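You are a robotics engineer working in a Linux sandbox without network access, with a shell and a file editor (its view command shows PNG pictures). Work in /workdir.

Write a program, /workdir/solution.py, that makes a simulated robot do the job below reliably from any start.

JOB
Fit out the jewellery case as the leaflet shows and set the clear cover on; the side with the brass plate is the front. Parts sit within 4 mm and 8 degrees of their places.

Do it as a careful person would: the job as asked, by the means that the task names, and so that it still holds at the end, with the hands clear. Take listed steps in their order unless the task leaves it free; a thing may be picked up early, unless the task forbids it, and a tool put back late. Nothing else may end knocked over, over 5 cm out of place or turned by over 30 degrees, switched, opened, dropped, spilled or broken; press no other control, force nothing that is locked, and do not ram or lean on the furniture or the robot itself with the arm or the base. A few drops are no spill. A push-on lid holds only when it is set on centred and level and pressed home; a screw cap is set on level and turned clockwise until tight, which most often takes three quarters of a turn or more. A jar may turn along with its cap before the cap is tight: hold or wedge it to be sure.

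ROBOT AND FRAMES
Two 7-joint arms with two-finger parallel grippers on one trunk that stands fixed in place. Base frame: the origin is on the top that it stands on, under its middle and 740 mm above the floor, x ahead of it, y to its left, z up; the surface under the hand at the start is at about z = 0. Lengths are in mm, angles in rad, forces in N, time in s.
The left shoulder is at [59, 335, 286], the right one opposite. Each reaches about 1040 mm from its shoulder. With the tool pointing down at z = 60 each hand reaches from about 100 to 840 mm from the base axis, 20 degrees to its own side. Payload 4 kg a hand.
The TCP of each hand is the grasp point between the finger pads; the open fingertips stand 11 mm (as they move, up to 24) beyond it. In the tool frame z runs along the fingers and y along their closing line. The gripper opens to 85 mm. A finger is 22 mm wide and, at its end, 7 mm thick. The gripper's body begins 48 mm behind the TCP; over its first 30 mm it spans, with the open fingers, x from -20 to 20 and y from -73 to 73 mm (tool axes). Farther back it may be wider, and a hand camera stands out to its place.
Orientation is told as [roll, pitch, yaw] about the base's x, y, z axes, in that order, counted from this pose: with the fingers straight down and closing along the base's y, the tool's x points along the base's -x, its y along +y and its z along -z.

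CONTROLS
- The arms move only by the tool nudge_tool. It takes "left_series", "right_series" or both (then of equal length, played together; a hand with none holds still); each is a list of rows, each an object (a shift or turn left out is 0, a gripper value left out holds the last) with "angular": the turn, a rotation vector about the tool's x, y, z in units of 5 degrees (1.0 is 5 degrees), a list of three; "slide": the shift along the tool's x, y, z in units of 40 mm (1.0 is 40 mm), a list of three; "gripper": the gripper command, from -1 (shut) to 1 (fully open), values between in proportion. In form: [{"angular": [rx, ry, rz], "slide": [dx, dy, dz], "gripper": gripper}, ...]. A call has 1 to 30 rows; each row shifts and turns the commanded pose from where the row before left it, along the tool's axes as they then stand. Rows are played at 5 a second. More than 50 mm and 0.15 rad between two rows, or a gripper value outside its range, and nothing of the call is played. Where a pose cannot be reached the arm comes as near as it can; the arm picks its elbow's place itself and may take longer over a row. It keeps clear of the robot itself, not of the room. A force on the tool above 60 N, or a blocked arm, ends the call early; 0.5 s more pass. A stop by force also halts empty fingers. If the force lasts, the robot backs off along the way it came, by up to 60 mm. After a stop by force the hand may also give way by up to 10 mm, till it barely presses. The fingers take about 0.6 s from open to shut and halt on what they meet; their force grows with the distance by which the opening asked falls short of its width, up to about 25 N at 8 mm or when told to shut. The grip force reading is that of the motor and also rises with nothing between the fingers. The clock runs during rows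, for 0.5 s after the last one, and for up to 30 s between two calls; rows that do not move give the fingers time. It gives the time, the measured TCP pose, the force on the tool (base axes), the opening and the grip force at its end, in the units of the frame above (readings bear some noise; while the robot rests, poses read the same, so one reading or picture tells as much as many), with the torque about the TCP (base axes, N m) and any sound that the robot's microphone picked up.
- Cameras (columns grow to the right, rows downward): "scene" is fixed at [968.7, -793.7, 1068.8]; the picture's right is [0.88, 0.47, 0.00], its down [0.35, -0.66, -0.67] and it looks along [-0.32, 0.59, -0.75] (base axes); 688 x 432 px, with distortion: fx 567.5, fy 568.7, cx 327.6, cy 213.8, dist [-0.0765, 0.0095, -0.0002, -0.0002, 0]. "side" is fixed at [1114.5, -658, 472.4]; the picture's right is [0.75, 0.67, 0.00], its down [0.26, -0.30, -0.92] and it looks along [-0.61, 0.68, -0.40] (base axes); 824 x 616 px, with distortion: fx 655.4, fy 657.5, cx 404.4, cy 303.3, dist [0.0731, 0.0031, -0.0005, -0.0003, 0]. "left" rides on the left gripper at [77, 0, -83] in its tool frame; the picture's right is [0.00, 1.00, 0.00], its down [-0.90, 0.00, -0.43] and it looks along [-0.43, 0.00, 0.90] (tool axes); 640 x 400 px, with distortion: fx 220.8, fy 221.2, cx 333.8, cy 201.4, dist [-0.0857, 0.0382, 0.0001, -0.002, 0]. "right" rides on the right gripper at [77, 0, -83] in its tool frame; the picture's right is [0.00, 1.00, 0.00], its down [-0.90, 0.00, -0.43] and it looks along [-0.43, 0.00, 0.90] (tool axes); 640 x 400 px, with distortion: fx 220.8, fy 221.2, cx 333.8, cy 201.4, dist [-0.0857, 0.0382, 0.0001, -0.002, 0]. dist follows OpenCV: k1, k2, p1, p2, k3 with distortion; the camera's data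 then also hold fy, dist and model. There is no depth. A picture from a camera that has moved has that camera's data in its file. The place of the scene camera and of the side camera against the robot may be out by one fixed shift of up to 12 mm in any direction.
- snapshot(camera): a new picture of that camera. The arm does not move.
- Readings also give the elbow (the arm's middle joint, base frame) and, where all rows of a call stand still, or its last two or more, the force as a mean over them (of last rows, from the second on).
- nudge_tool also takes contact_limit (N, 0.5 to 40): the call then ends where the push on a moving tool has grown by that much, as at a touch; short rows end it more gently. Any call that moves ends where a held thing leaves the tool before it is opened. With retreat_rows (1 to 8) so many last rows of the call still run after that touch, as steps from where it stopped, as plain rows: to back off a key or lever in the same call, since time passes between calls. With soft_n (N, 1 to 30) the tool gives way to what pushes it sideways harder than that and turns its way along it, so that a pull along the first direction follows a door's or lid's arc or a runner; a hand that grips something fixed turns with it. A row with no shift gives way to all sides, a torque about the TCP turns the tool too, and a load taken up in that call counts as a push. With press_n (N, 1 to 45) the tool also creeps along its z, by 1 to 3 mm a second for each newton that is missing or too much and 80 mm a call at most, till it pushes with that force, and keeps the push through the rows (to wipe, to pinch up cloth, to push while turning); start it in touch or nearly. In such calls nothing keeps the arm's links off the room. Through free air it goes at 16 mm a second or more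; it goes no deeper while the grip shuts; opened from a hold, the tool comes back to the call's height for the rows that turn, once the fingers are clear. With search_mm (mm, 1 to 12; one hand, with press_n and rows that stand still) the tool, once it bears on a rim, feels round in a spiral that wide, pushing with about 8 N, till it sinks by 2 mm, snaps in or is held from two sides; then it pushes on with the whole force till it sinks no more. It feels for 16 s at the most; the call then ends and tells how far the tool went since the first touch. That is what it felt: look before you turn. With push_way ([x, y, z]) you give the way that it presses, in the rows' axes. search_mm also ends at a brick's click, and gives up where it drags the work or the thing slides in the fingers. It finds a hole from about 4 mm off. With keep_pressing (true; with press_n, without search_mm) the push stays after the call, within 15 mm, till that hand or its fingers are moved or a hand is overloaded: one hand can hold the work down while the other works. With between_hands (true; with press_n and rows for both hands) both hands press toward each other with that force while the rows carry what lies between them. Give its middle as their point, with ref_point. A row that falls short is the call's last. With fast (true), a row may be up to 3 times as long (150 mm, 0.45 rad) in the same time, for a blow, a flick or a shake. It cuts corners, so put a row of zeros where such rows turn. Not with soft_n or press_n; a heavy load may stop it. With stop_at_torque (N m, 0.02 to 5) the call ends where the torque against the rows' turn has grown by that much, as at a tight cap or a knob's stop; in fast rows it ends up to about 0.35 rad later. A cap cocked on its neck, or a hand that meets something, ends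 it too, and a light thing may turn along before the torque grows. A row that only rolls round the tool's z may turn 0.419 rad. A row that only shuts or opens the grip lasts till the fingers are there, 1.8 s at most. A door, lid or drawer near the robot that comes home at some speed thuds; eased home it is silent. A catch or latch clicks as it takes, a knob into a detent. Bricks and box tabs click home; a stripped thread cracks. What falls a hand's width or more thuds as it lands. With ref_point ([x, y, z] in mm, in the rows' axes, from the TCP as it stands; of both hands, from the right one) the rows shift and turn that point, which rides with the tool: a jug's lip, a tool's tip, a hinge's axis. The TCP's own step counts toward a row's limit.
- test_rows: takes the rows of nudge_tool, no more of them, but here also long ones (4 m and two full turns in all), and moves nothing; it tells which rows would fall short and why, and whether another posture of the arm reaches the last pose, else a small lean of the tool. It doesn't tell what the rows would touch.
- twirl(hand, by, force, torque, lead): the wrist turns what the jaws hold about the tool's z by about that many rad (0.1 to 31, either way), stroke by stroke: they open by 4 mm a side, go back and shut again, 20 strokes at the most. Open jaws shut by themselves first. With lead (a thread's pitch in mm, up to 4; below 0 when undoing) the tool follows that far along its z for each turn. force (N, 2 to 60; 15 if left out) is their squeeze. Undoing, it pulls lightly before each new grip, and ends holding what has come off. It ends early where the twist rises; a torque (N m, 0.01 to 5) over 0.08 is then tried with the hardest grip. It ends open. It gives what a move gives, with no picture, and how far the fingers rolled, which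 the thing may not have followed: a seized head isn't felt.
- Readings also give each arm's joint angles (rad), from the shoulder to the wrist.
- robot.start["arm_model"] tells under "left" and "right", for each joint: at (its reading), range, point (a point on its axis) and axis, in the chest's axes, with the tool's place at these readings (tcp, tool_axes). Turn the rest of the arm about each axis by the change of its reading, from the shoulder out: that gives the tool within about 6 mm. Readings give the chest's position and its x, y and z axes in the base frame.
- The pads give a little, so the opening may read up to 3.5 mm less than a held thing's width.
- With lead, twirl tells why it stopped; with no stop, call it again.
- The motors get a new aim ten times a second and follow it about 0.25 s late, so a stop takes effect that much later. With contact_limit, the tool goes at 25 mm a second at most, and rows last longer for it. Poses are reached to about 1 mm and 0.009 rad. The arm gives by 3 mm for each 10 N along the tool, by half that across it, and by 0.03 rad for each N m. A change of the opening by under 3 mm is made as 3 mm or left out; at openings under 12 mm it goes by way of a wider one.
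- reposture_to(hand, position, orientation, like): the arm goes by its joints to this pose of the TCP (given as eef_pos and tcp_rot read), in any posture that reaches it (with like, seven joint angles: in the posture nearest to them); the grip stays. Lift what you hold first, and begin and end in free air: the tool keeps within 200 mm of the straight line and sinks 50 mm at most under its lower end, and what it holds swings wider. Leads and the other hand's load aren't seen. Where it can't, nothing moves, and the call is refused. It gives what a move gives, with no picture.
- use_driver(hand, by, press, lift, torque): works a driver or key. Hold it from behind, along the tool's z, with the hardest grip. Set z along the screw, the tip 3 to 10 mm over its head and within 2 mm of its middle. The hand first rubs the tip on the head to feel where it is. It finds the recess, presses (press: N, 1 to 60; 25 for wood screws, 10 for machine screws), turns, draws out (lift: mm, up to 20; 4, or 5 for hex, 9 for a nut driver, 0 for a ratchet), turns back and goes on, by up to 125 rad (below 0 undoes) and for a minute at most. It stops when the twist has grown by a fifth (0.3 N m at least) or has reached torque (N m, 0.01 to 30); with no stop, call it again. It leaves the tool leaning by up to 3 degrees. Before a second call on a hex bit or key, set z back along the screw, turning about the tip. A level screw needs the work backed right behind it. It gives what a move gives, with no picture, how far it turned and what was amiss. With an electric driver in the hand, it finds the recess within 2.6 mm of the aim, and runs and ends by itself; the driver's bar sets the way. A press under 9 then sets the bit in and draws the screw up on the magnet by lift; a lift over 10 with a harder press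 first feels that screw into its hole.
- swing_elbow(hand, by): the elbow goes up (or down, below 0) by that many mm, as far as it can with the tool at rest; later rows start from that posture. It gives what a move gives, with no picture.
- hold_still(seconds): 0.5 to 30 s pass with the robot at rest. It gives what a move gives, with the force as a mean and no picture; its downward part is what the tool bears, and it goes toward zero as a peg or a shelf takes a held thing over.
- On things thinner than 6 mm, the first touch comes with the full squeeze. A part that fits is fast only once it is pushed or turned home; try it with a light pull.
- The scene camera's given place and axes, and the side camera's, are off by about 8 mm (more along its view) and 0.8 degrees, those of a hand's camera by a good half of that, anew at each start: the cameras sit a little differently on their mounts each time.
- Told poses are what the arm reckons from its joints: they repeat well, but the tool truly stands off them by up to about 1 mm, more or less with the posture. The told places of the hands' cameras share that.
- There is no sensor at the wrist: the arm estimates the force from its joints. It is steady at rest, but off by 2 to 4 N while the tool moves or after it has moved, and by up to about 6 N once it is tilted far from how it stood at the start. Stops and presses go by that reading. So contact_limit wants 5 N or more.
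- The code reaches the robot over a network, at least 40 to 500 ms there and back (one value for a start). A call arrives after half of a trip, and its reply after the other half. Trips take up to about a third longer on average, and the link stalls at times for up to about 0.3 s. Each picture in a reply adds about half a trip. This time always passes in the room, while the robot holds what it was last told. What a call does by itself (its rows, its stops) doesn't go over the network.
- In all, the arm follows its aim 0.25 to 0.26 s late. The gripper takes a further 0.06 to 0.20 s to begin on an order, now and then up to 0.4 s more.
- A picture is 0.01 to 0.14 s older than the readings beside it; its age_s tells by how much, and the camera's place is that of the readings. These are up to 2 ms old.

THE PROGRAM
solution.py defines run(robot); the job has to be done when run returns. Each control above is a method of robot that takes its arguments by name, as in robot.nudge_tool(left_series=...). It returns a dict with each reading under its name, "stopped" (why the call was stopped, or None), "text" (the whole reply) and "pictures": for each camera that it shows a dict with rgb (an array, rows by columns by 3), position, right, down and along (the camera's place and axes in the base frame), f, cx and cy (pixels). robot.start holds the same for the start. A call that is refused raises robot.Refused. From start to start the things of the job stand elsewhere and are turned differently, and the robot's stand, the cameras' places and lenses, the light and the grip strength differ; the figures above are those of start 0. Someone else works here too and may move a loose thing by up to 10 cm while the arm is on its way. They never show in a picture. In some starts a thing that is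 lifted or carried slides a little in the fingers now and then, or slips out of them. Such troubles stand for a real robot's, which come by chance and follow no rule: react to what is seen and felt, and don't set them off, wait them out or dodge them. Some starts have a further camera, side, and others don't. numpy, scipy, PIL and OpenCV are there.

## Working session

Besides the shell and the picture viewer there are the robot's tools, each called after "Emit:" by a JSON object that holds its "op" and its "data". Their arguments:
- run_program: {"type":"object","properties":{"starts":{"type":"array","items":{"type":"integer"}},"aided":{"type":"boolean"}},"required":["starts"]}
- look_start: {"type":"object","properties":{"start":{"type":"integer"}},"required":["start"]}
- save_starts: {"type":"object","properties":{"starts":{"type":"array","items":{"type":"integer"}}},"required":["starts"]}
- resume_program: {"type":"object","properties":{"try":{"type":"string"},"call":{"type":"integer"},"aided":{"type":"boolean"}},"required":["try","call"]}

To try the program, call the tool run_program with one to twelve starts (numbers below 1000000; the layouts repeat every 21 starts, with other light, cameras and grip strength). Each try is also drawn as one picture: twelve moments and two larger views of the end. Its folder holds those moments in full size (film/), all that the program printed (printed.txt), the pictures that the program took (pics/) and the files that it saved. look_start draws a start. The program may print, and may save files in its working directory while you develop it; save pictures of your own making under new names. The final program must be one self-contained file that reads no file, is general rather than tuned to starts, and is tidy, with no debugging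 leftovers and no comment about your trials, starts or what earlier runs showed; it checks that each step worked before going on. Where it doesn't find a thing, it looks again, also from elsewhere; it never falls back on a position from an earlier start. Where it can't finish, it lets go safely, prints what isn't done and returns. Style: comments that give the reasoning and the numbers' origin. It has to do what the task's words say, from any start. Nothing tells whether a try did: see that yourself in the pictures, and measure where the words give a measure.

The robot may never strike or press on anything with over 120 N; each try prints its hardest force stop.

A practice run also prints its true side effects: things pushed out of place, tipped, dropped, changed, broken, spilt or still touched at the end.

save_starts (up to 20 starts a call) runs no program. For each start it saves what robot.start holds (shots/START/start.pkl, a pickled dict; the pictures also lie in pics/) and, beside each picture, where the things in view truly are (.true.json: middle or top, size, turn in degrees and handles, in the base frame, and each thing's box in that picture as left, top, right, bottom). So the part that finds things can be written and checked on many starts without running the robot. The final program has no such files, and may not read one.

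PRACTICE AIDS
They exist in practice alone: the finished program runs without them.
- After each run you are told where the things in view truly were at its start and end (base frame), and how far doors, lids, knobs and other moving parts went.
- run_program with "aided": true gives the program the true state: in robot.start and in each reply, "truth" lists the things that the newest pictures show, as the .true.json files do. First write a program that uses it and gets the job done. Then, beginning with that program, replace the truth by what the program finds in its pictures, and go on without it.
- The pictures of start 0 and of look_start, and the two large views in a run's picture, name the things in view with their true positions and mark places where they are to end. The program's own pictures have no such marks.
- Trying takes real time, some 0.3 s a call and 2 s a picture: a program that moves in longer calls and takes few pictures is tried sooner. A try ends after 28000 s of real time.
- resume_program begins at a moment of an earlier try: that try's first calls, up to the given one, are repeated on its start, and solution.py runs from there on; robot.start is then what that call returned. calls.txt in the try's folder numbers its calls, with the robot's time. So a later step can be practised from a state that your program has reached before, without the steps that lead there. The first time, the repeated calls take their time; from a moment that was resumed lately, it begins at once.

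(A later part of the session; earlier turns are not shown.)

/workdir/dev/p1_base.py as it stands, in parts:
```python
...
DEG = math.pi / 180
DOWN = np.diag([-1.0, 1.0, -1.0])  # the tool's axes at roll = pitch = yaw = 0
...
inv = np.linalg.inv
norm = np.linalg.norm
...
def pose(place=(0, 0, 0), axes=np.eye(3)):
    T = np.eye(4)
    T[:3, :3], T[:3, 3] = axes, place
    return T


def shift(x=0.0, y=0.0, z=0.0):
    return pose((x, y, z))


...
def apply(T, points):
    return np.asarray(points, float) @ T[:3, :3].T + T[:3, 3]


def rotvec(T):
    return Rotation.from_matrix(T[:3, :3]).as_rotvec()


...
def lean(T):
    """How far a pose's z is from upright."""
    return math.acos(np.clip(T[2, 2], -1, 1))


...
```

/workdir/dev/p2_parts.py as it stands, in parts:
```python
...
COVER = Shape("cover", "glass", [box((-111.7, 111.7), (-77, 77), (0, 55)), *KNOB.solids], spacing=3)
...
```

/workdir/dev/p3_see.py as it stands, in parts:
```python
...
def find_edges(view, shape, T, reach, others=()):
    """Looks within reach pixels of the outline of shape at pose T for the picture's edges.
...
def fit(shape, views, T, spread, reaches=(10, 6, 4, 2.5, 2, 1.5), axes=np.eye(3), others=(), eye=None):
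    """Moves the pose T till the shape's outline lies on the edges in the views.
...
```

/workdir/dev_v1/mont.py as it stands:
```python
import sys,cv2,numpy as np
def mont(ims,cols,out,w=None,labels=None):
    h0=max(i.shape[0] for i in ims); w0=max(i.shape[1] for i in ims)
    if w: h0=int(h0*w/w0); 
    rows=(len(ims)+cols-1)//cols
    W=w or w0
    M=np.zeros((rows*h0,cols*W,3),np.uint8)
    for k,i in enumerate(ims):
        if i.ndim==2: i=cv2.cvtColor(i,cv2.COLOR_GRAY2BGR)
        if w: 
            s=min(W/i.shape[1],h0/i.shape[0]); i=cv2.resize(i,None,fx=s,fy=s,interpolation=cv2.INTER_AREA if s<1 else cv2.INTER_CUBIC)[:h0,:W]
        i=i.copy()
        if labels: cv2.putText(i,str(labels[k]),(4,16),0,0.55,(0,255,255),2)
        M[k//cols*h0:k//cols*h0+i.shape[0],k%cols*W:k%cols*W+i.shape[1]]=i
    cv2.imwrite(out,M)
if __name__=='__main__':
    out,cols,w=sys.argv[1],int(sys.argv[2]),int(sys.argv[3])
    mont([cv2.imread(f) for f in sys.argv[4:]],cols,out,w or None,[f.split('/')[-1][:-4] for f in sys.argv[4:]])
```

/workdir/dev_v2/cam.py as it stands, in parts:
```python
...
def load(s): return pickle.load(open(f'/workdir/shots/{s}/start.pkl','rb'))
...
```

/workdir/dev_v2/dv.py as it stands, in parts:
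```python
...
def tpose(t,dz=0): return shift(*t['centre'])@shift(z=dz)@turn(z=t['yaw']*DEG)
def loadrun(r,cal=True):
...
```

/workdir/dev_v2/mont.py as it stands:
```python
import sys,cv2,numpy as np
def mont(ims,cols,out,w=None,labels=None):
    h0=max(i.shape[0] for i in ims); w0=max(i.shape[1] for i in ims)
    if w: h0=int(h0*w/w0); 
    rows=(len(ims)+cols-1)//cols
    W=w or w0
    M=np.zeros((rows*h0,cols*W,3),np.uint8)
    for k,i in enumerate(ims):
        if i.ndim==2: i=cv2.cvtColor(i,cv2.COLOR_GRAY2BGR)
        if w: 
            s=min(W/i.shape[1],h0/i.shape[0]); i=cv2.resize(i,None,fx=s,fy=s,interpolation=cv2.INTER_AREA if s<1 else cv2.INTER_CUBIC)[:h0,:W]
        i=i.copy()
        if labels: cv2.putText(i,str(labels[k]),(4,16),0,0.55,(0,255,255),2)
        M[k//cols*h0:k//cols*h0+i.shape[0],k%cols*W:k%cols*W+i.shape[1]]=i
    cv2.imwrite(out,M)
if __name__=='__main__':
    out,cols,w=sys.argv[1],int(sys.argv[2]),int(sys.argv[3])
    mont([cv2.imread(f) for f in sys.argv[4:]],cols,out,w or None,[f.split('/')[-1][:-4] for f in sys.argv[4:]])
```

```bash
cd /workdir; grep -E "STOP|TROUBLE|not there|NO watch|====|elbow|drag|scoop" runs/017_start33/log.txt | grep -v "as much as was asked" | cut -c1-250; echo; grep -E "STOP|TROUBLE|not there|NO watch|====|elbow|drag|scoop" runs/017_start22/log.txt | grep -v "as much as was asked" | cut -c1-250
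```

```text
33 123s elbow 76.91 256.02 <531.6 204.9 129.3|179.7 -0.1 -125.3> [-0.3  0.9 -1.1  1.6  0.8  1.2  1.2] [0.95 0.93 -1.92]
43 170s ==== 0 long divider
72 273s ==== 1 short divider
101 372s ==== 2 short divider
130 462s ==== 3 short divider
159 547s ==== 4 ring roll
173 596s not there <-16.0 106.3 -191.3|0.6 1.1 -1.4> [-0.1  0.9 -0.5  0.5  0.   2.1  0.7] [0.67 2.09 -0.81]
196 659s ==== 5 ring roll
208 693s STOP stopped in row 10 (right hand): the held thing left the tool <585.9 3.3 126.3|180.0 0.6 51.9> 22.80 [ 0.5 -1.  -0.2]
208 693s TROUBLE the right arm was stopped in row 10 (right hand): the held thing left the tool
228 756s ==== 5 ring roll
242 819s not there <-16.3 98.5 -193.0|1.1 0.9 -2.3> [-0.2  0.9 -0.4  0.6  0.   2.1  0.7] [0.68 2.09 -0.87]
252 853s not there <187.7 277.2 17.2|-27.4 -0.1 55.3> [-0.1  0.9 -0.4  0.5  0.   2.1  0.8] [0.64 2.09 -0.88]
260 875s ==== 6 ring roll
280 967s STOP stopped in row 3 (left hand): the arm was blocked (upper arm on something outside) <659.0 -112.1 135.4|-175.9 -56.6 -88.8> 44.80 [ 1.1 -2.9  0.5]
280 967s TROUBLE the left arm was stopped in row 3 (left hand): the arm was blocked (upper arm on something outside)
305 1061s ==== 6 ring roll
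308 1087s elbow 21.42 80.19 <653.2 -51.2 105.4|-180.0 0.3 -122.8> [ 0.5  1.3 -0.7  0.4  0.7  1.5  1.4] [0.34 1.53 -1.57]
317 1122s   drag ring roll [  9.9 -49.    0. ] 0.0 <610.1 -83.4 60.4|180.0 0.0 11.5>
322 1147s TROUBLE there was no room to grip the ring roll
340 1211s ==== 6 ring roll
359 1319s STOP stopped in row 3 (left hand): the arm was blocked (upper arm on something outside) <649.7 -141.9 133.6|-176.9 -57.5 -90.3> 45.60 [-1.  -0.9  0.2]
359 1319s TROUBLE the left arm was stopped in row 3 (left hand): the arm was blocked (upper arm on something outside)
384 1433s ==== 6 ring roll
404 1520s ==== 6 ring roll
425 1594s ==== 6 ring roll
438 1636s elbow 56.55 182.49 <645.0 -142.0 73.7|-179.6 -45.3 -89.7> [ 0.1  1.3 -0.8  1.1  0.1  0.7  1.2] [0.45 0.88 -1.79]
447 1681s ==== 6 ring roll
460 1734s   NO watch
473 1780s ==== 7 ring roll
491 1865s elbow 46.41 178.62 <488.0 456.3 71.8|179.5 40.3 -0.9> [ 0.1  1.2  0.8  1.1 -0.4  1.8  0.6] [0.46 1.71 -0.18]
495 1882s ==== 7 ring roll
508 1922s   NO watch
521 1960s ==== 8 ring cone
551 2063s ==== 9 watch pillow
585 2191s ==== 10 watch pillow
597 2224s STOP stopped in row 7 (left hand): the held thing left the tool <661.9 476.9 135.2|-179.7 0.0 -68.8> 0.00 [ 0.4 -1.4  1.6]
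597 2224s TROUBLE the left arm was stopped in row 7 (left hand): the held thing left the tool
618 2297s ==== 10 watch pillow
618 2297s TROUBLE no watch pillow is to be seen
636 2381s ==== 10 watch pillow
636 2381s TROUBLE no watch pillow is to be seen
654 2492s ==== 10 watch pillow
654 2492s TROUBLE no watch pillow is to be seen
672 2582s ==== 10 watch pillow
672 2582s TROUBLE no watch pillow is to be seen
690 2660s ==== 10 watch pillow
690 2660s TROUBLE no watch pillow is to be seen
708 2743s ==== 10 watch pillow
708 2743s TROUBLE no watch pillow is to be seen
726 2851s ==== 10 watch pillow
726 2851s TROUBLE no watch pillow is to be seen

42 140s ==== 0 long divider
71 236s ==== 1 short divider
100 320s ==== 2 short divider
129 400s ==== 3 short divider
158 479s ==== 4 ring roll
171 516s STOP stopped in row 4 (right hand): the held thing left the tool <655.2 -162.6 126.8|179.9 -0.2 4.5> 0.00 [ 1.  -0.7 -0.9]
171 516s TROUBLE the right arm was stopped in row 4 (right hand): the held thing left the tool
191 579s ==== 4 ring roll
204 648s elbow 31.65 108.07 <623.7 -144.7 89.0|179.8 -40.2 -111.2> [ 0.2  1.3 -0.8  0.6  0.1  1.2  1.5] [0.31 1.31 -1.72]
213 674s ==== 4 ring roll
214 677s not there <130.6 19.9 70.7|-1.8 -50.0 32.2> [0.1 1.1 0.8 0.7 0.  2.1 1.1] [0.51 2.13 -0.77]
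227 715s   NO watch
240 749s ==== 5 ring roll
271 849s ==== 6 ring roll
305 960s not there <3.3 -0.6 -5.9|0.2 0.4 0.3> [ 0.6  1.2  0.2  0.5 -0.3  1.3  0.8] [0.39 1.31 0.75]
320 1006s ==== 7 ring roll
340 1073s ==== 7 ring roll
361 1152s ==== 7 ring roll
374 1183s STOP stopped in row 10 (left hand): the held thing left the tool <534.5 368.1 115.4|-179.9 -0.1 9.0> 0.00 [-0.4 -0.9  1. ]
374 1183s TROUBLE the left arm was stopped in row 10 (left hand): the held thing left the tool
395 1248s ==== 7 ring roll
407 1295s STOP stopped in row 13 (left hand): the held thing left the tool <608.4 235.6 114.9|-179.9 -0.2 -60.8> 4.80 [-0.4  0.7  1.2]
407 1295s TROUBLE the left arm was stopped in row 13 (left hand): the held thing left the tool
428 1369s ==== 7 ring roll
447 1445s ==== 7 ring roll
464 1495s elbow 65.97 207.76 <646.2 4.2 82.2|-179.5 -40.3 -90.5> [-0.2  1.2 -0.9  1.2  0.2  0.8  1.3] [0.57 0.94 -1.92]
468 1506s ==== 7 ring roll
481 1534s   NO watch
488 1549s   NO watch
501 1577s ==== 8 ring cone
541 1724s ==== 9 watch pillow
544 1735s elbow 20.41 65.32 <754.0 493.0 98.5|-179.9 0.1 92.3> [-0.1  1.3  0.9  0.4 -0.8  1.6 -1.2] [0.33 1.53 1.39]
555 1771s not there <-141.1 37.9 -196.8|4.2 -10.5 20.7> [ 0.7  0.3 -0.4  1.5  0.5  1.2  0.3] [1.25 1.15 0.41]
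556 1778s elbow 99.94 246.39 <416.4 33.1 300.7|157.9 0.5 88.5> [ 0.2  0.8 -1.5  1.5  1.2  1.7 -0.2] [1.22 1.10 0.40]
557 1780s not there <-128.3 34.7 -178.5|3.9 -9.8 18.8> [ 0.2  0.8 -1.5  1.5  1.2  1.7 -0.2] [1.22 1.10 0.40]
558 1782s elbow 99.02 246.14 <416.2 33.1 300.9|157.9 0.5 88.5> [ 0.2  0.8 -1.5  1.5  1.2  1.7 -0.2] [1.22 1.10 0.40]
559 1783s not there <-128.3 34.7 -178.3|3.9 -9.8 18.8> [ 0.2  0.8 -1.5  1.5  1.2  1.7 -0.2] [1.22 1.10 0.40]
559 1783s TROUBLE the right arm fell short of its goal
561 1797s elbow 131.74 251.02 <400.9 -539.4 318.1|180.0 0.1 0.2> [-1.4  0.9 -1.8  1.5  0.9  1.8 -0.3] [1.36 1.35 0.55]
585 1887s ==== 9 watch pillow
598 1941s not there <-75.4 64.0 -184.9|2.6 -5.6 10.9> [ 0.4  0.6 -1.1  1.4  1.   1.4  0.1] [1.17 1.12 0.51]
599 1943s not there <-70.1 58.9 -170.5|2.2 -4.9 10.2> [ 0.4  0.6 -1.1  1.4  1.   1.4  0.1] [1.15 1.06 0.50]
600 1944s not there <-70.1 58.9 -170.7|2.2 -4.9 10.2> [ 0.4  0.6 -1.1  1.4  1.   1.4  0.1] [1.16 1.06 0.50]
600 1944s TROUBLE the right arm fell short of its goal
602 1948s not there <19.5 -637.4 13.9|-24.8 0.0 -98.3> [ 0.4  0.6 -1.1  1.4  1.   1.4  0.1] [1.16 1.06 0.50]
626 2043s ==== 9 watch pillow
657 2142s TROUBLE the watch pillow could not be brought over its place
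660 2158s STOP stopped in row 6 (left hand): the held thing left the tool <562.3 335.9 110.3|-179.8 1.1 81.9> 0.00 [ 0.5 -1.2 -0.7]
660 2158s TROUBLE the left arm was stopped in row 6 (left hand): the held thing left the tool
681 2234s ==== 9 watch pillow
694 2300s not there <37.3 -97.1 -181.2|-0.6 -0.1 0.7> [ 0.4  0.8 -0.3  0.8 -0.3  1.4  0.1] [0.79 1.44 0.18]
708 2351s not there <169.3 -659.2 47.5|31.2 12.5 -32.4> [ 0.4  0.8 -0.3  0.9 -0.3  1.3  0.2] [0.76 1.31 0.26]
716 2378s ==== 10 watch pillow
727 2422s not there <-92.0 -17.6 -113.6|-0.7 7.4 1.1> [ 0.   1.  -0.1  0.7  0.1  2.1 -0.2] [0.60 2.05 0.17]
733 2453s elbow 106.92 202.34 <652.4 -38.1 75.7|-179.3 -50.1 -91.0> [-0.2  1.4 -1.1  1.2  0.3  0.7  1.3] [0.49 0.99 -2.08]
737 2471s ==== 10 watch pillow
750 2510s elbow 75.48 209.17 <626.9 201.3 136.5|179.8 -10.5 76.6> [ 0.8  1.   1.1  1.3 -0.7  1.3 -1.1] [0.77 1.14 1.75]
752 2523s not there <72.6 -111.7 -168.1|-0.6 -0.1 0.4> [ 0.3  1.  -0.3  0.4 -0.4  1.5  0.4] [0.58 1.52 0.44]
762 2556s not there <-1.2 -0.1 6.0|-0.1 0.0 -0.0> [ 0.5  0.9  0.3  1.3 -0.   1.  -1.6] [0.71 1.03 1.77]
764 2559s not there <271.6 -636.0 48.6|33.0 25.0 -39.4> [ 0.3  1.  -0.3  0.5 -0.4  1.4  0.4] [0.55 1.42 0.52]
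772 2580s ==== 11 cover
794 2647s not there <0.0 0.1 6.0|0.0 0.1 0.0> [ 0.3  0.7 -0.   1.4 -0.   1.  -0. ] [0.83 1.03 0.04]
```

```bash
cd /workdir; for f in runs/01[0-7]*/log.txt; do awk -v f=$(basename $(dirname $f)) '/gripped/{g=$0;n++} /left the tool|slipped/&&/STOP|slipped/{print f, "|", g, "|", $0} END{}' $f; done | sed -E 's/STOP stopped in //; s/the held thing left the tool//' | cut -c1-260; cat runs/01[0-7]*/log.txt | grep gripped | awk '{print $4,$5}' | sort | uniq -c | sort -rn | head; cat runs/017_start33/printed.txt | tail -30 | cut -c1-200; ls runs/017_start33 | head -20
```

```text
012_start3 | 340 1008s gripped ring roll 45.30 32.7 aim <604.3 -2.5 36.1|-180.0 0.0 -1.1> off <-0.2 0.9 -0.1|-0.2 0.3 -0.1> [0.2 0.6 0.6] | 342 1020s row 13 (left hand): ; the commanded pose is now the measured one <502.9 381.0 61.7|180.0 -0.1 -0.7> 33.10 [ 0.
014_start3 | 250 973s gripped ring roll 45.50 32.4 aim <644.5 -12.8 53.4|180.0 0.0 1.5> off <0.2 -0.2 0.1|-0.2 -0.2 -0.2> [ 2.1 -0.3  1.1] | 252 979s row 4 (right hand): ; the commanded pose is now the measured one <603.0 29.5 126.0|179.8 -0.2 3.4> 0.00 [ 1.2 
015_start22 | 152 430s gripped short divider 4.00 29.1 aim <572.7 479.3 41.5|180.0 0.0 -0.3> off <0.7 -0.4 -0.0|-0.3 -0.1 0.1> [0.2 0.8 2.6] | 154 433s row 5 (left hand):  <586.0 429.2 101.5|-179.8 -0.1 -18.2> 0.00 [ 1.1 -1.4  1. ]
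015_start33 | 227 567s gripped ring roll 45.20 24.8 aim <739.1 12.7 30.1|-180.0 -10.0 0.3> off <-0.3 0.5 -0.2|0.3 0.1 0.1> [0.4 0.9 0.8] | 229 572s row 13 (right hand):  <653.8 -15.6 86.2|-179.8 -10.0 81.3> 0.00 [ 0.4  0.9 -0.3]
016_start44 | 63 263s gripped long divider 4.10 22.1 aim <344.3 276.7 41.5|180.0 -0.0 88.9> off <0.0 -0.1 -0.0|0.0 -0.1 -0.1> [-0.6  1.2  1.1] | 65 267s row 4 (right hand):  <398.3 276.6 101.9|-180.0 0.2 89.0> 0.00 [-0.7  1.7  0.5]
016_start44 | 78 295s gripped short divider 4.10 21.9 aim <473.5 264.4 41.5|-180.0 0.0 -1.1> off <-0.9 -0.2 -0.3|-0.1 0.1 0.1> [-0.4  0.   1.8] | 80 300s row 5 (left hand):  <474.9 255.1 102.5|180.0 -0.1 -4.7> 0.00 [-1.7  1.1  0.9]
016_start53 | 59 288s gripped long divider 3.90 20.7 aim <344.5 290.5 41.5|-180.0 0.0 90.0> off <0.2 -0.7 -0.2|-0.1 0.0 -0.0> [ 0.4 -0.6  0.6] | 61 292s row 4 (right hand):  <384.8 290.9 103.4|180.0 -0.1 90.1> 0.00 [ 0.9 -0.4  0.6]
016_start59 | 58 263s gripped long divider 4.20 34.9 aim <446.0 491.1 41.5|180.0 0.0 89.9> off <0.7 -0.7 0.7|0.1 0.0 -0.3> [ 0.   0.4 -0.3] | 60 275s row 24 (left hand):  <545.2 221.3 101.2|-179.7 -0.0 -63.8> 0.00 [-0.9 -1.4 -1.3]
017_start22 | 169 512s gripped ring roll 45.20 33.2 <659.8 -177.9 53.7|179.8 -0.2 1.1> [ 0.  -0.9 -1. ] | 171 516s row 4 (right hand):  <655.2 -162.6 126.8|179.9 -0.2 4.5> 0.00 [ 1.  -0.7 -0.9]
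017_start22 | 372 1177s gripped ring roll 44.80 32.2 <476.7 469.0 53.0|-179.8 -0.1 60.1> [1.3 0.1 2. ] | 374 1183s row 10 (left hand):  <534.5 368.1 115.4|-179.9 -0.1 9.0> 0.00 [-0.4 -0.9  1. ]
017_start22 | 405 1288s gripped ring roll 45.20 33.0 <515.0 392.6 53.4|-179.9 -0.2 12.9> [-0.4 -2.3  1.1] | 407 1295s row 13 (left hand):  <608.4 235.6 114.9|-179.9 -0.2 -60.8> 4.80 [-0.4  0.7  1.2]
017_start22 | 636 2087s gripped watch pillow 37.20 30.3 <641.7 534.6 54.0|-179.8 0.1 93.2> [ 0.2 -1.3  4.1] | 660 2158s row 6 (left hand):  <562.3 335.9 110.3|-179.8 1.1 81.9> 0.00 [ 0.5 -1.2 -0.7]
017_start33 | 206 687s gripped ring roll 44.80 25.0 <660.4 -178.2 54.5|-179.8 0.3 -0.2> [-0.4 -0.6  2.4] | 208 693s row 10 (right hand):  <585.9 3.3 126.3|180.0 0.6 51.9> 22.80 [ 0.5 -1.  -0.2]
017_start33 | 595 2217s gripped watch pillow 38.00 21.5 <693.8 544.0 55.4|-179.9 0.1 -66.6> [-2.6 -1.6  3.4] | 597 2224s row 7 (left hand):  <661.9 476.9 135.2|-179.7 0.0 -68.8> 0.00 [ 0.4 -1.4  1.6]
    131 ring roll
     71 short divider
     29 watch pillow
     28 long divider
     23 ring cone
      7 cover 22.00
      6 cover 22.10
      2 cover 21.80
the right arm was stopped in row 10 (right hand): the held thing left the tool
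the left arm was stopped in row 3 (left hand): the arm was blocked (upper arm on something outside)
there was no room to grip the ring roll
the left arm was stopped in row 3 (left hand): the arm was blocked (upper arm on something outside)
the left arm was stopped in row 7 (left hand): the held thing left the tool
no watch pillow is to be seen
no watch pillow is to be seen
no watch pillow is to be seen
no watch pillow is to be seen
no watch pillow is to be seen
no watch pillow is to be seen
no watch pillow is to be seen
Not in place: watch pillow, cover.
calls.txt
ck.pkl
data.pkl
film
film.png
log.txt
pics
printed.txt
s001.jpg
s002.jpg
s003.jpg
s004.jpg
s005.jpg
s006.jpg
s007.jpg
s008.jpg
s009.jpg
s010.jpg
s011.jpg
s012.jpg
```

```bash
cd /workdir; ls runs/017_start44/film runs/017_start33/film; grep -v -E "    try|pic s|found " runs/017_start33/log.txt | sed -n '/^260 /,/^447 /p' | cut -c1-330 | grep -v -E "find case|  case "
```

```text
runs/017_start33/film:
00_0s.png
01_40s.png
02_107s.png
03_152s.png
04_218s.png
05_360s.png
06_514s.png
07_818s.png
08_957s.png
09_1119s.png
10_1384s.png
11_1535s.png

runs/017_start44/film:
00_0s.png
01_26s.png
02_46s.png
03_75s.png
04_95s.png
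05_146s.png
06_180s.png
07_228s.png
08_272s.png
09_339s.png
10_419s.png
11_518s.png
260 875s   check 0.80 0.96 <0.3 0.0 0.0|-0.0 -0.0 1.3> ERR(0 -0 0|1 tilt 0/0)
260 875s ==== 6 ring roll
260 875s   plan 14.62 
260 875s   plan 14.53 
267 901s inspect ring roll <609.4 -70.1 24.4|-0.0 0.0 144.7> 0.50 was <608.6 -69.5 26.8|-16.7 -1.2 146.6> ERR(0 -1 3|-1 tilt 0/90)
267 903s   again <609.5 -68.7 21.0|-90.0 -0.0 -33.4> 0.68 ERR(1 0 0|1 tilt 90/90)
272 926s spots [[476. 458.] [ 644. -158.] [488. 424.] [ 608. -162.] [492. 492.] [494. 370.] [444. 474.] [ 660. -126.] [446. 438.] [488. 528.] [666. -90.]]
272 926s   plan 45.24 [[left <609.5 -68.7 21.0|-90.0 -0.0 -33.4> <614.2 -61.6 35.7|180.0 30.0 56.6>] [left <660.0 -126.0 24.4|0.0 0.0 180.0> <660.0 -111.3 32.9|-180.0 -60.0 -90.0>] [left <660.0 -126.0 24.4|0.0 0.0 180.0> <660.0 -116.0 51.8|-180.0 -20.0 -90.0>] [left <619.2 175.0 31.0|0.0 -0.1 -166.7> <616.9 184.7 58.4|179.9 -20.
277 950s gripped ring roll 45.20 24.1 <614.7 -61.8 36.4|180.0 30.0 56.8> [-2.5 -1.   1.1]
278 952s   in hand 0.76 moved <0.6 -0.7 -1.2|-0.0 -0.4 0.2> ERR(-0 -1 -0|1 tilt 90/90)
280 967s STOP stopped in row 3 (left hand): the arm was blocked (upper arm on something outside) <659.0 -112.1 135.4|-175.9 -56.6 -88.8> 44.80 [ 1.1 -2.9  0.5]
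280 967s TROUBLE the left arm was stopped in row 3 (left hand): the arm was blocked (upper arm on something outside)
284 988s STOP stopped in row 14 (left hand): the force on the tool changed by as much as was asked <614.1 -61.6 38.6|-179.9 30.4 56.9> 44.80 [-0.7 -0.7  1.2]
305 1061s ==== 6 ring roll
305 1061s   plan 13.95 
305 1061s   plan 14.63 
308 1087s elbow 21.42 80.19 <653.2 -51.2 105.4|-180.0 0.3 -122.8> [ 0.5  1.3 -0.7  0.4  0.7  1.5  1.4] [0.34 1.53 -1.57]
312 1095s inspect ring roll <608.8 -70.7 24.4|0.0 -0.0 146.3> 0.62 was <608.5 -68.7 30.3|-12.3 -1.1 147.5> ERR(-0 -2 3|-1 tilt 0/90)
312 1097s   again <608.1 -71.3 17.6|178.8 0.3 146.5> 0.72 ERR(-1 -2 -3|-1 tilt 179/90)
317 1121s spots [[476. 458.] [ 648. -156.] [488. 424.] [ 610. -162.] [490. 492.] [494. 388.] [444. 474.] [ 660. -122.] [446. 438.] [488. 528.] [666. -86.]]
317 1122s   drag ring roll [  9.9 -49.    0. ] 0.0 <610.1 -83.4 60.4|180.0 0.0 11.5>
320 1137s STOP stopped in row 13 (right hand): the force on the tool changed by as much as was asked <609.6 -83.2 60.4|-179.8 0.0 11.2> 0.00 [ 0.5 -0.2  1.2]
322 1147s TROUBLE there was no room to grip the ring roll
340 1211s ==== 6 ring roll
340 1211s   plan 12.19 
346 1250s inspect ring roll <608.5 -66.7 19.4|21.7 -0.5 145.8> 0.57 was <607.4 -67.9 33.2|-2.1 6.5 146.8> ERR(1 1 -2|-0 tilt 22/90)
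346 1252s   again <607.9 -68.0 21.0|90.0 0.0 144.9> 0.78 ERR(-0 -0 0|-1 tilt 90/90)
351 1274s spots [[476. 458.] [ 648. -156.] [488. 424.] [ 610. -162.] [492. 492.] [494. 370.] [444. 474.] [ 660. -122.] [446. 438.] [488. 528.] [666. -86.]]
351 1275s   plan 42.96 [[left <607.9 -68.0 21.0|90.0 0.0 144.9> <612.7 -61.1 35.7|180.0 30.0 54.9>] [left <648.0 -156.0 24.4|0.0 0.0 0.0> <648.0 -141.3 32.9|180.0 -60.0 -90.0>] [left <648.0 -156.0 24.4|0.0 0.0 0.0> <648.0 -146.0 51.8|180.0 -20.0 -90.0>] [left <619.3 174.1 30.2|0.0 -0.0 13.2> <617.0 183.8 57.6|-180.0 -20.0 -76.8>
356 1301s gripped ring roll 45.60 25.1 <612.5 -60.5 35.6|179.5 30.0 54.8> [-2.2 -0.9  1.9]
357 1303s   in hand 0.67 moved <-1.4 0.7 -1.1|0.0 0.4 0.2> ERR(-0 -1 1|-1 tilt 90/90)
359 1319s STOP stopped in row 3 (left hand): the arm was blocked (upper arm on something outside) <649.7 -141.9 133.6|-176.9 -57.5 -90.3> 45.60 [-1.  -0.9  0.2]
359 1319s TROUBLE the left arm was stopped in row 3 (left hand): the arm was blocked (upper arm on something outside)
363 1344s STOP stopped in row 15 (left hand): the force on the tool changed by as much as was asked <612.2 -60.4 35.5|179.6 30.1 54.9> 45.60 [-2.5  0.   2. ]
384 1433s ==== 6 ring roll
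384 1433s   plan 12.23 
390 1466s inspect ring roll <606.6 -69.6 24.4|0.0 -0.0 144.0> 0.49 was <605.3 -68.9 24.4|-0.0 0.0 145.0> ERR(-0 -2 3|-2 tilt 0/90)
390 1468s   again <607.7 -67.8 21.0|-90.0 -0.0 -33.9> 0.71 ERR(1 0 -0|0 tilt 90/90)
395 1489s spots [[476. 458.] [ 646. -156.] [488. 424.] [ 608. -162.] [492. 494.] [494. 370.] [444. 474.] [ 658. -122.] [446. 438.] [488. 530.] [666. -86.]]
395 1490s   plan 45.51 [[right <607.7 -67.8 21.0|-90.0 -0.0 -33.9> <607.7 -67.8 46.6|180.0 0.0 56.1>] [right <646.0 -156.0 21.0|-90.0 0.0 0.0> <646.0 -156.0 46.6|180.0 0.0 90.0>] [left <646.0 -156.0 21.0|-90.0 0.0 0.0> <646.0 -142.1 32.6|180.0 -50.0 -90.0>] [left <476.0 458.0 24.4|0.0 0.0 90.0> <487.6 458.0 38.3|180.0 40.0 -0.0>
399 1503s gripped ring roll 44.80 24.7 <608.1 -68.0 47.3|-179.9 -0.3 56.1> [0.9 0.2 1.1]
400 1504s   in hand 0.73 moved <0.6 0.0 -0.1|-0.0 0.2 0.0> ERR(1 1 -0|-0 tilt 90/90)
402 1516s STOP stopped in row 15 (right hand): the force on the tool changed by as much as was asked <645.5 -155.3 47.1|-179.9 0.0 90.7> 44.80 [0.1 2.1 1.4]
404 1520s ==== 6 ring roll
411 1542s inspect ring roll <741.7 11.6 15.0|-90.0 0.0 -89.4> 0.77 was <741.4 12.5 15.0|-90.0 -0.0 -89.3> ERR(-0 -1 -0|1 tilt 90/90)
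415 1554s spots [[472. 458.] [488. 426.] [488. 490.] [608. -90.] [644. -90.] [492. 370.] [442. 478.] [440. 440.] [632. 524.] [488. 526.]]
415 1555s   plan 51.18 [[right <741.7 11.6 15.0|-90.0 0.0 -89.4> <739.1 11.5 30.1|-180.0 -10.0 0.6>] [right <644.0 -90.0 21.0|-90.0 0.0 0.0> <644.0 -92.7 36.1|180.0 -10.0 90.0>] [left <644.0 -90.0 21.0|-90.0 0.0 0.0> <644.0 -71.9 42.5|180.0 -40.0 -90.0>] [left <488.0 426.0 24.4|0.0 0.0 60.0> <506.6 415.2 42.5|180.0 50.0 -30.0>] 
420 1577s gripped ring roll 44.80 25.1 <738.6 11.5 30.3|179.8 -10.1 0.7> [-0.1 -0.1  1.2]
421 1579s   in hand 0.88 moved <0.9 0.1 -0.7|-0.0 -0.6 -0.1> ERR(-0 -1 -0|0 tilt 90/90)
423 1590s STOP stopped in row 15 (right hand): the force on the tool changed by as much as was asked <642.8 -92.8 36.4|179.7 -10.0 89.3> 44.80 [1.4 0.  2.1]
425 1594s ==== 6 ring roll
432 1610s inspect ring roll <645.7 -155.1 21.5|-85.5 -0.1 0.6> 0.78 was <646.1 -155.6 20.8|-90.3 -0.0 0.5> ERR(-0 1 1|-0 tilt 85/90)
436 1621s spots [[474. 458.] [488. 422.] [490. 492.] [494. 376.] [444. 478.] [442. 442.] [488. 528.]]
436 1621s   plan 32.58 [[left <645.7 -155.1 21.5|-85.5 -0.1 0.6> <645.5 -142.2 34.2|-179.9 -45.5 -89.5>] [left <474.0 458.0 24.4|0.0 0.0 90.0> <485.6 458.0 38.3|180.0 40.0 -0.0>] [left <474.0 458.0 24.4|0.0 0.0 90.0> <474.0 458.0 53.4|180.0 0.0 -0.0>] [left <619.5 174.3 30.4|-0.1 -0.0 13.3> <619.4 174.3 59.4|-180.0 -0.1 -76.7>]]
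438 1636s elbow 56.55 182.49 <645.0 -142.0 73.7|-179.6 -45.3 -89.7> [ 0.1  1.3 -0.8  1.1  0.1  0.7  1.2] [0.45 0.88 -1.79]
442 1649s gripped ring roll 44.80 25.4 <646.4 -141.8 34.6|179.9 -45.7 -89.0> [1.8 0.2 3.1]
443 1651s   in hand 0.62 moved <0.1 -0.7 -0.6|0.0 0.2 -0.2> ERR(-0 0 0|-1 tilt 85/90)
445 1675s STOP stopped in row 14 (left hand): the force on the tool changed by as much as was asked <485.5 456.6 40.8|-179.4 40.1 0.5> 44.80 [-2.  -0.5  0.4]
447 1681s ==== 6 ring roll
```

```bash
cd /workdir; cat > dev/t34.py <<'E'
from dv import *
import re
NM={'case cover':COVER,**_SH}
out=[]
for r in sys.argv[1:]:
    V,eyes,_=loadrun(r);d=pickle.load(open(f'/workdir/runs/{r}/data.pkl','rb'));first={}
    for k,(v,p) in enumerate(zip(V,d['pics'])):
        h=p['hand']
        if p['gap']>50 or not p.get('truth'): first.pop(h,None);continue
        T=p['tool'];tip=apply(T,(0,0,25));t=min(p['truth'],key=lambda t:norm(tip-t['centre']));sh=NM.get(t['name'])
        if sh is None: continue
        c=apply(inv(T),t['centre']);l=lean(T@pose(axes=DOWN))/DEG;tl=t.get('tilt') or 0
        if h not in first:
            if tl>2: first[h]=None;continue
            P0=tpose(t)@shift(*-sh.middle)
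            P0,s=fit(sh,[v],P0,(0.001,0.001,0.03,1,2,0.02),(4,2.5,2,1.5),T[:3,:3]);first[h]=(inv(v.pose)@P0,c,l,s,k);continue
        if first[h] is None: continue
        seen,c0,l0,s0,k0=first[h];E=v.pose@seen
        A,s=fit(sh,[v],E,(0.001,0.001,0.02,2,2,0.02),(5,3,2,1.5),T[:3,:3])
        B,s2=fit(sh,[v],E,(0.001,0.3,0.004,20,0.2,20),(9,6,4,2.5,2,1.5),T[:3,:3])
        dA=inv(T)[:3,:3]@(A-E)[:3,3];dB=inv(T)[:3,:3]@(B-E)[:3,3];rB=(rotvec(B@inv(E))@T[:3,:3])[1]/DEG
        i,n,off,st=find_edges(v,sh,E,1.5)
        print(r,k0,k,sh.name,'true',(c-c0).round(0),'tilt',tl,'dl %.0f'%abs(l-l0),'| s0 %.2f s %.2f'%(s0,s),dA.round(1),'| %.2f'%s2,dB.round(1),'%.1f'%rB)
E
cd dev; python3 t34.py 015_start22 017_start44 017_start28 > /tmp/t34a.txt & cd /workdir/dev; python3 t34.py 017_start59 017_start22 015_start33 > /tmp/t34b.txt; wait; cat /tmp/t34a.txt | awk '{k=$1" "$2; if(k!=p){n=0}; p=k; n++; if(n<=2)print}' | cut -c5-
```

```text
Traceback (most recent call last):
  File "/workdir/dev/t34.py", line 3, in <module>
    NM={'case cover':COVER,**_SH}
                             ^^^
NameError: name '_SH' is not defined
Traceback (most recent call last):
  File "/workdir/dev/t34.py", line 3, in <module>
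    NM={'case cover':COVER,**_SH}
                             ^^^
NameError: name '_SH' is not defined
```

```bash
cd /workdir/dev; sed -i "s/\*\*_SH}/**{s.name:s for s,_ in STEPS}}/" t34.py; python3 t34.py 015_start22 017_start44 017_start28 > /tmp/t34a.txt & cd /workdir/dev; python3 t34.py 017_start59 017_start22 015_start33 > /tmp/t34b.txt; wait; cat /tmp/t34a.txt | awk '{k=$1" "$2; if(k!=p){n=0}; p=k; n++; if(n<=1)print}' | cut -c5-; grep -E "cone|cover|pillow" /tmp/t34b.txt | awk '{k=$1" "$2; if(k!=p){n=0}; p=k; n++; if(n<=1)print}' | cut -c5-; grep -E "start28 5. 59|start44 .. 85|start59 ... 206" /tmp/t34?.txt
```

```text
start22 20 21 long divider true [ 1. -0. -0.] tilt 0 dl 0 | s0 0.96 s 0.97 [ 0.2 -0.1 -0. ] | 0.97 [ 3.2 -0.1 -2.4] 1.9
start22 27 28 short divider true [0. 0. 0.] tilt 0 dl 0 | s0 1.00 s 0.92 [ 2.   0.1 -0. ] | 0.98 [ 0.7  0.  -2.9] -1.3
start22 34 35 short divider true [ 1. -1.  0.] tilt 0 dl 0 | s0 1.00 s 0.91 [ 2.2  0.1 -0. ] | 0.97 [ 0.3  0.  -7.5] -3.2
start22 41 42 short divider true [-1. -1.  6.] tilt 8 dl 0 | s0 1.00 s 0.93 [1.9 0.  0. ] | 0.96 [ 1. -0.  1.] -3.8
start44 21 23 long divider true [ 1. -0. -0.] tilt 0 dl 0 | s0 1.00 s 0.97 [ 0.5 -0.1 -0. ] | 1.00 [-0.7  0.  -3.4] 2.7
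start44 37 39 short divider true [ 1. -1. -1.] tilt 0 dl 0 | s0 1.00 s 1.00 [ 0.  0. -0.] | 1.00 [-0.6  0.  -4. ] -2.0
start44 52 54 short divider true [ 1. -0. -0.] tilt 0 dl 0 | s0 1.00 s 1.00 [ 0.  0. -0.] | 1.00 [-0.1  0.  -1.7] 1.5
start44 76 78 short divider true [ 0. -1. -1.] tilt 0 dl 0 | s0 1.00 s 1.00 [ 0.  0. -0.] | 1.00 [-0.2  0.1 -2.2] 0.4
start28 19 21 long divider true [-1.  1. -0.] tilt 0 dl 0 | s0 0.97 s 0.97 [-0.8  0.1 -0. ] | 0.68 [ 5.4  0.  -1.6] 4.5
start28 30 32 short divider true [ 1.  1. -0.] tilt 0 dl 0 | s0 0.99 s 0.99 [ 1.2 -0.  -0. ] | 1.00 [ 0.1  0.1 -7.5] -1.3
start28 41 43 short divider true [-0.  0. -1.] tilt 0 dl 0 | s0 1.00 s 1.00 [ 0.3 -0.  -0. ] | 1.00 [-0.7  0.  -7.2] -2.7
start28 52 54 short divider true [ 1. -0. -0.] tilt 0 dl 0 | s0 0.96 s 0.99 [ 1.5  0.  -0. ] | 0.98 [ 0.6  0.1 -7.3] -1.9
start28 83 85 short divider true [-0. -0. -0.] tilt 0 dl 0 | s0 1.00 s 1.00 [ 0.2 -0.  -0. ] | 0.97 [-0.9  0.1 -7.7] -2.6
start28 94 96 ring roll true [-0.  1.  0.] tilt 0 dl 0 | s0 0.89 s 0.95 [ 0.3 -0.5 -0. ] | 0.98 [ 1.5 -0.1 -1.8] -0.9
start59 201 203 ring cone true [-0.  0.  0.] tilt 0 dl 0 | s0 0.94 s 0.95 [0. 0. 0.] | 0.95 [ 0.1 -0.  -1. ] -1.3
start59 230 232 ring cone true [-0. -1.  2.] tilt 0 dl 0 | s0 0.90 s 0.75 [-1.6  0.   0. ] | 0.87 [-2.3 -0.  -0.3] -4.9
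start59 250 252 ring cone true [ 0. -0.  0.] tilt 0 dl 0 | s0 0.90 s 0.91 [-0.  -0.1 -0. ] | 0.72 [-1.6 -0.1 -1.1] -0.1
start59 274 276 ring cone true [-1.  0.  1.] tilt 0 dl 0 | s0 0.88 s 0.72 [-2.  -0.1 -0. ] | 0.85 [-2.3 -0.1 -1.6] -4.9
start59 296 298 ring cone true [ 1. -0.  1.] tilt 0 dl 0 | s0 0.96 s 0.67 [-2. -0. -0.] | 0.66 [-1.2 -0.1 -0.3] 3.2
start22 181 183 ring cone true [-0.  0. -0.] tilt 0 dl 0 | s0 0.92 s 0.61 [-2.6 -0.  -0. ] | 0.73 [-2.3 -0.  -0.2] 1.4
start22 221 223 watch pillow true [ 0. -1.  0.] tilt 1 dl 0 | s0 0.57 s 0.69 [0.1 2.6 0. ] | 0.71 [-12.3  -0.1  10.4] 6.1
start22 264 266 watch pillow true [ 0. -1.  0.] tilt 0 dl 0 | s0 0.62 s 0.70 [ 0.1 -3.3 -0. ] | 0.44 [-8.3  0.1 14.2] -9.7
start22 275 277 cover true [-0. -0. -0.] tilt 0 dl 0 | s0 0.57 s 0.53 [0.  0.5 0. ] | 0.49 [19.5 -0.2  2.7] -1.5
/tmp/t34a.txt:017_start44 76 85 short divider true [ 1. -1. -3.] tilt 12 dl 0 | s0 1.00 s 0.80 [ 0.2  0.1 -0. ] | 1.00 [-0.1  0.1 -3.7] 11.5
/tmp/t34a.txt:017_start28 52 59 short divider true [ 1. -1. -1.] tilt 3 dl 0 | s0 0.96 s 0.99 [ 1.1  0.1 -0. ] | 1.00 [ 0.4  0.1 -7.7] 1.7
/tmp/t34b.txt:017_start59 201 206 ring cone true [-0.  0.  0.] tilt 8 dl 0 | s0 0.94 s 0.73 [-1.3 -0.  -0. ] | 0.69 [3.7 0.  4.6] 22.6
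```

```bash
cd /workdir/dev; cat > t35.py <<'E'
from dv import *
ims=[];lab=[]
for r,ks in (('015_start22',(27,28,34,35,41,42)),('017_start44',(21,23,26,76,78,85)),('017_start28',(19,21,30,32,52,59))):
    d=pickle.load(open(f'/workdir/runs/{r}/data.pkl','rb'))
    for k in ks:
        p=d['pics'][k];x=int(p['cx']);im=(255*(p['rgb']/255)**.8)[60:330,x-35:x+35,::-1].astype(np.uint8)
        ims.append(cv2.resize(im,None,fx=3,fy=3,interpolation=cv2.INTER_CUBIC));lab.append(f'{r[-2:]}:{k}')
mont(ims,9,'../v/e1.png',None,lab)
E
python3 t35.py
```

```text
(no output)
```

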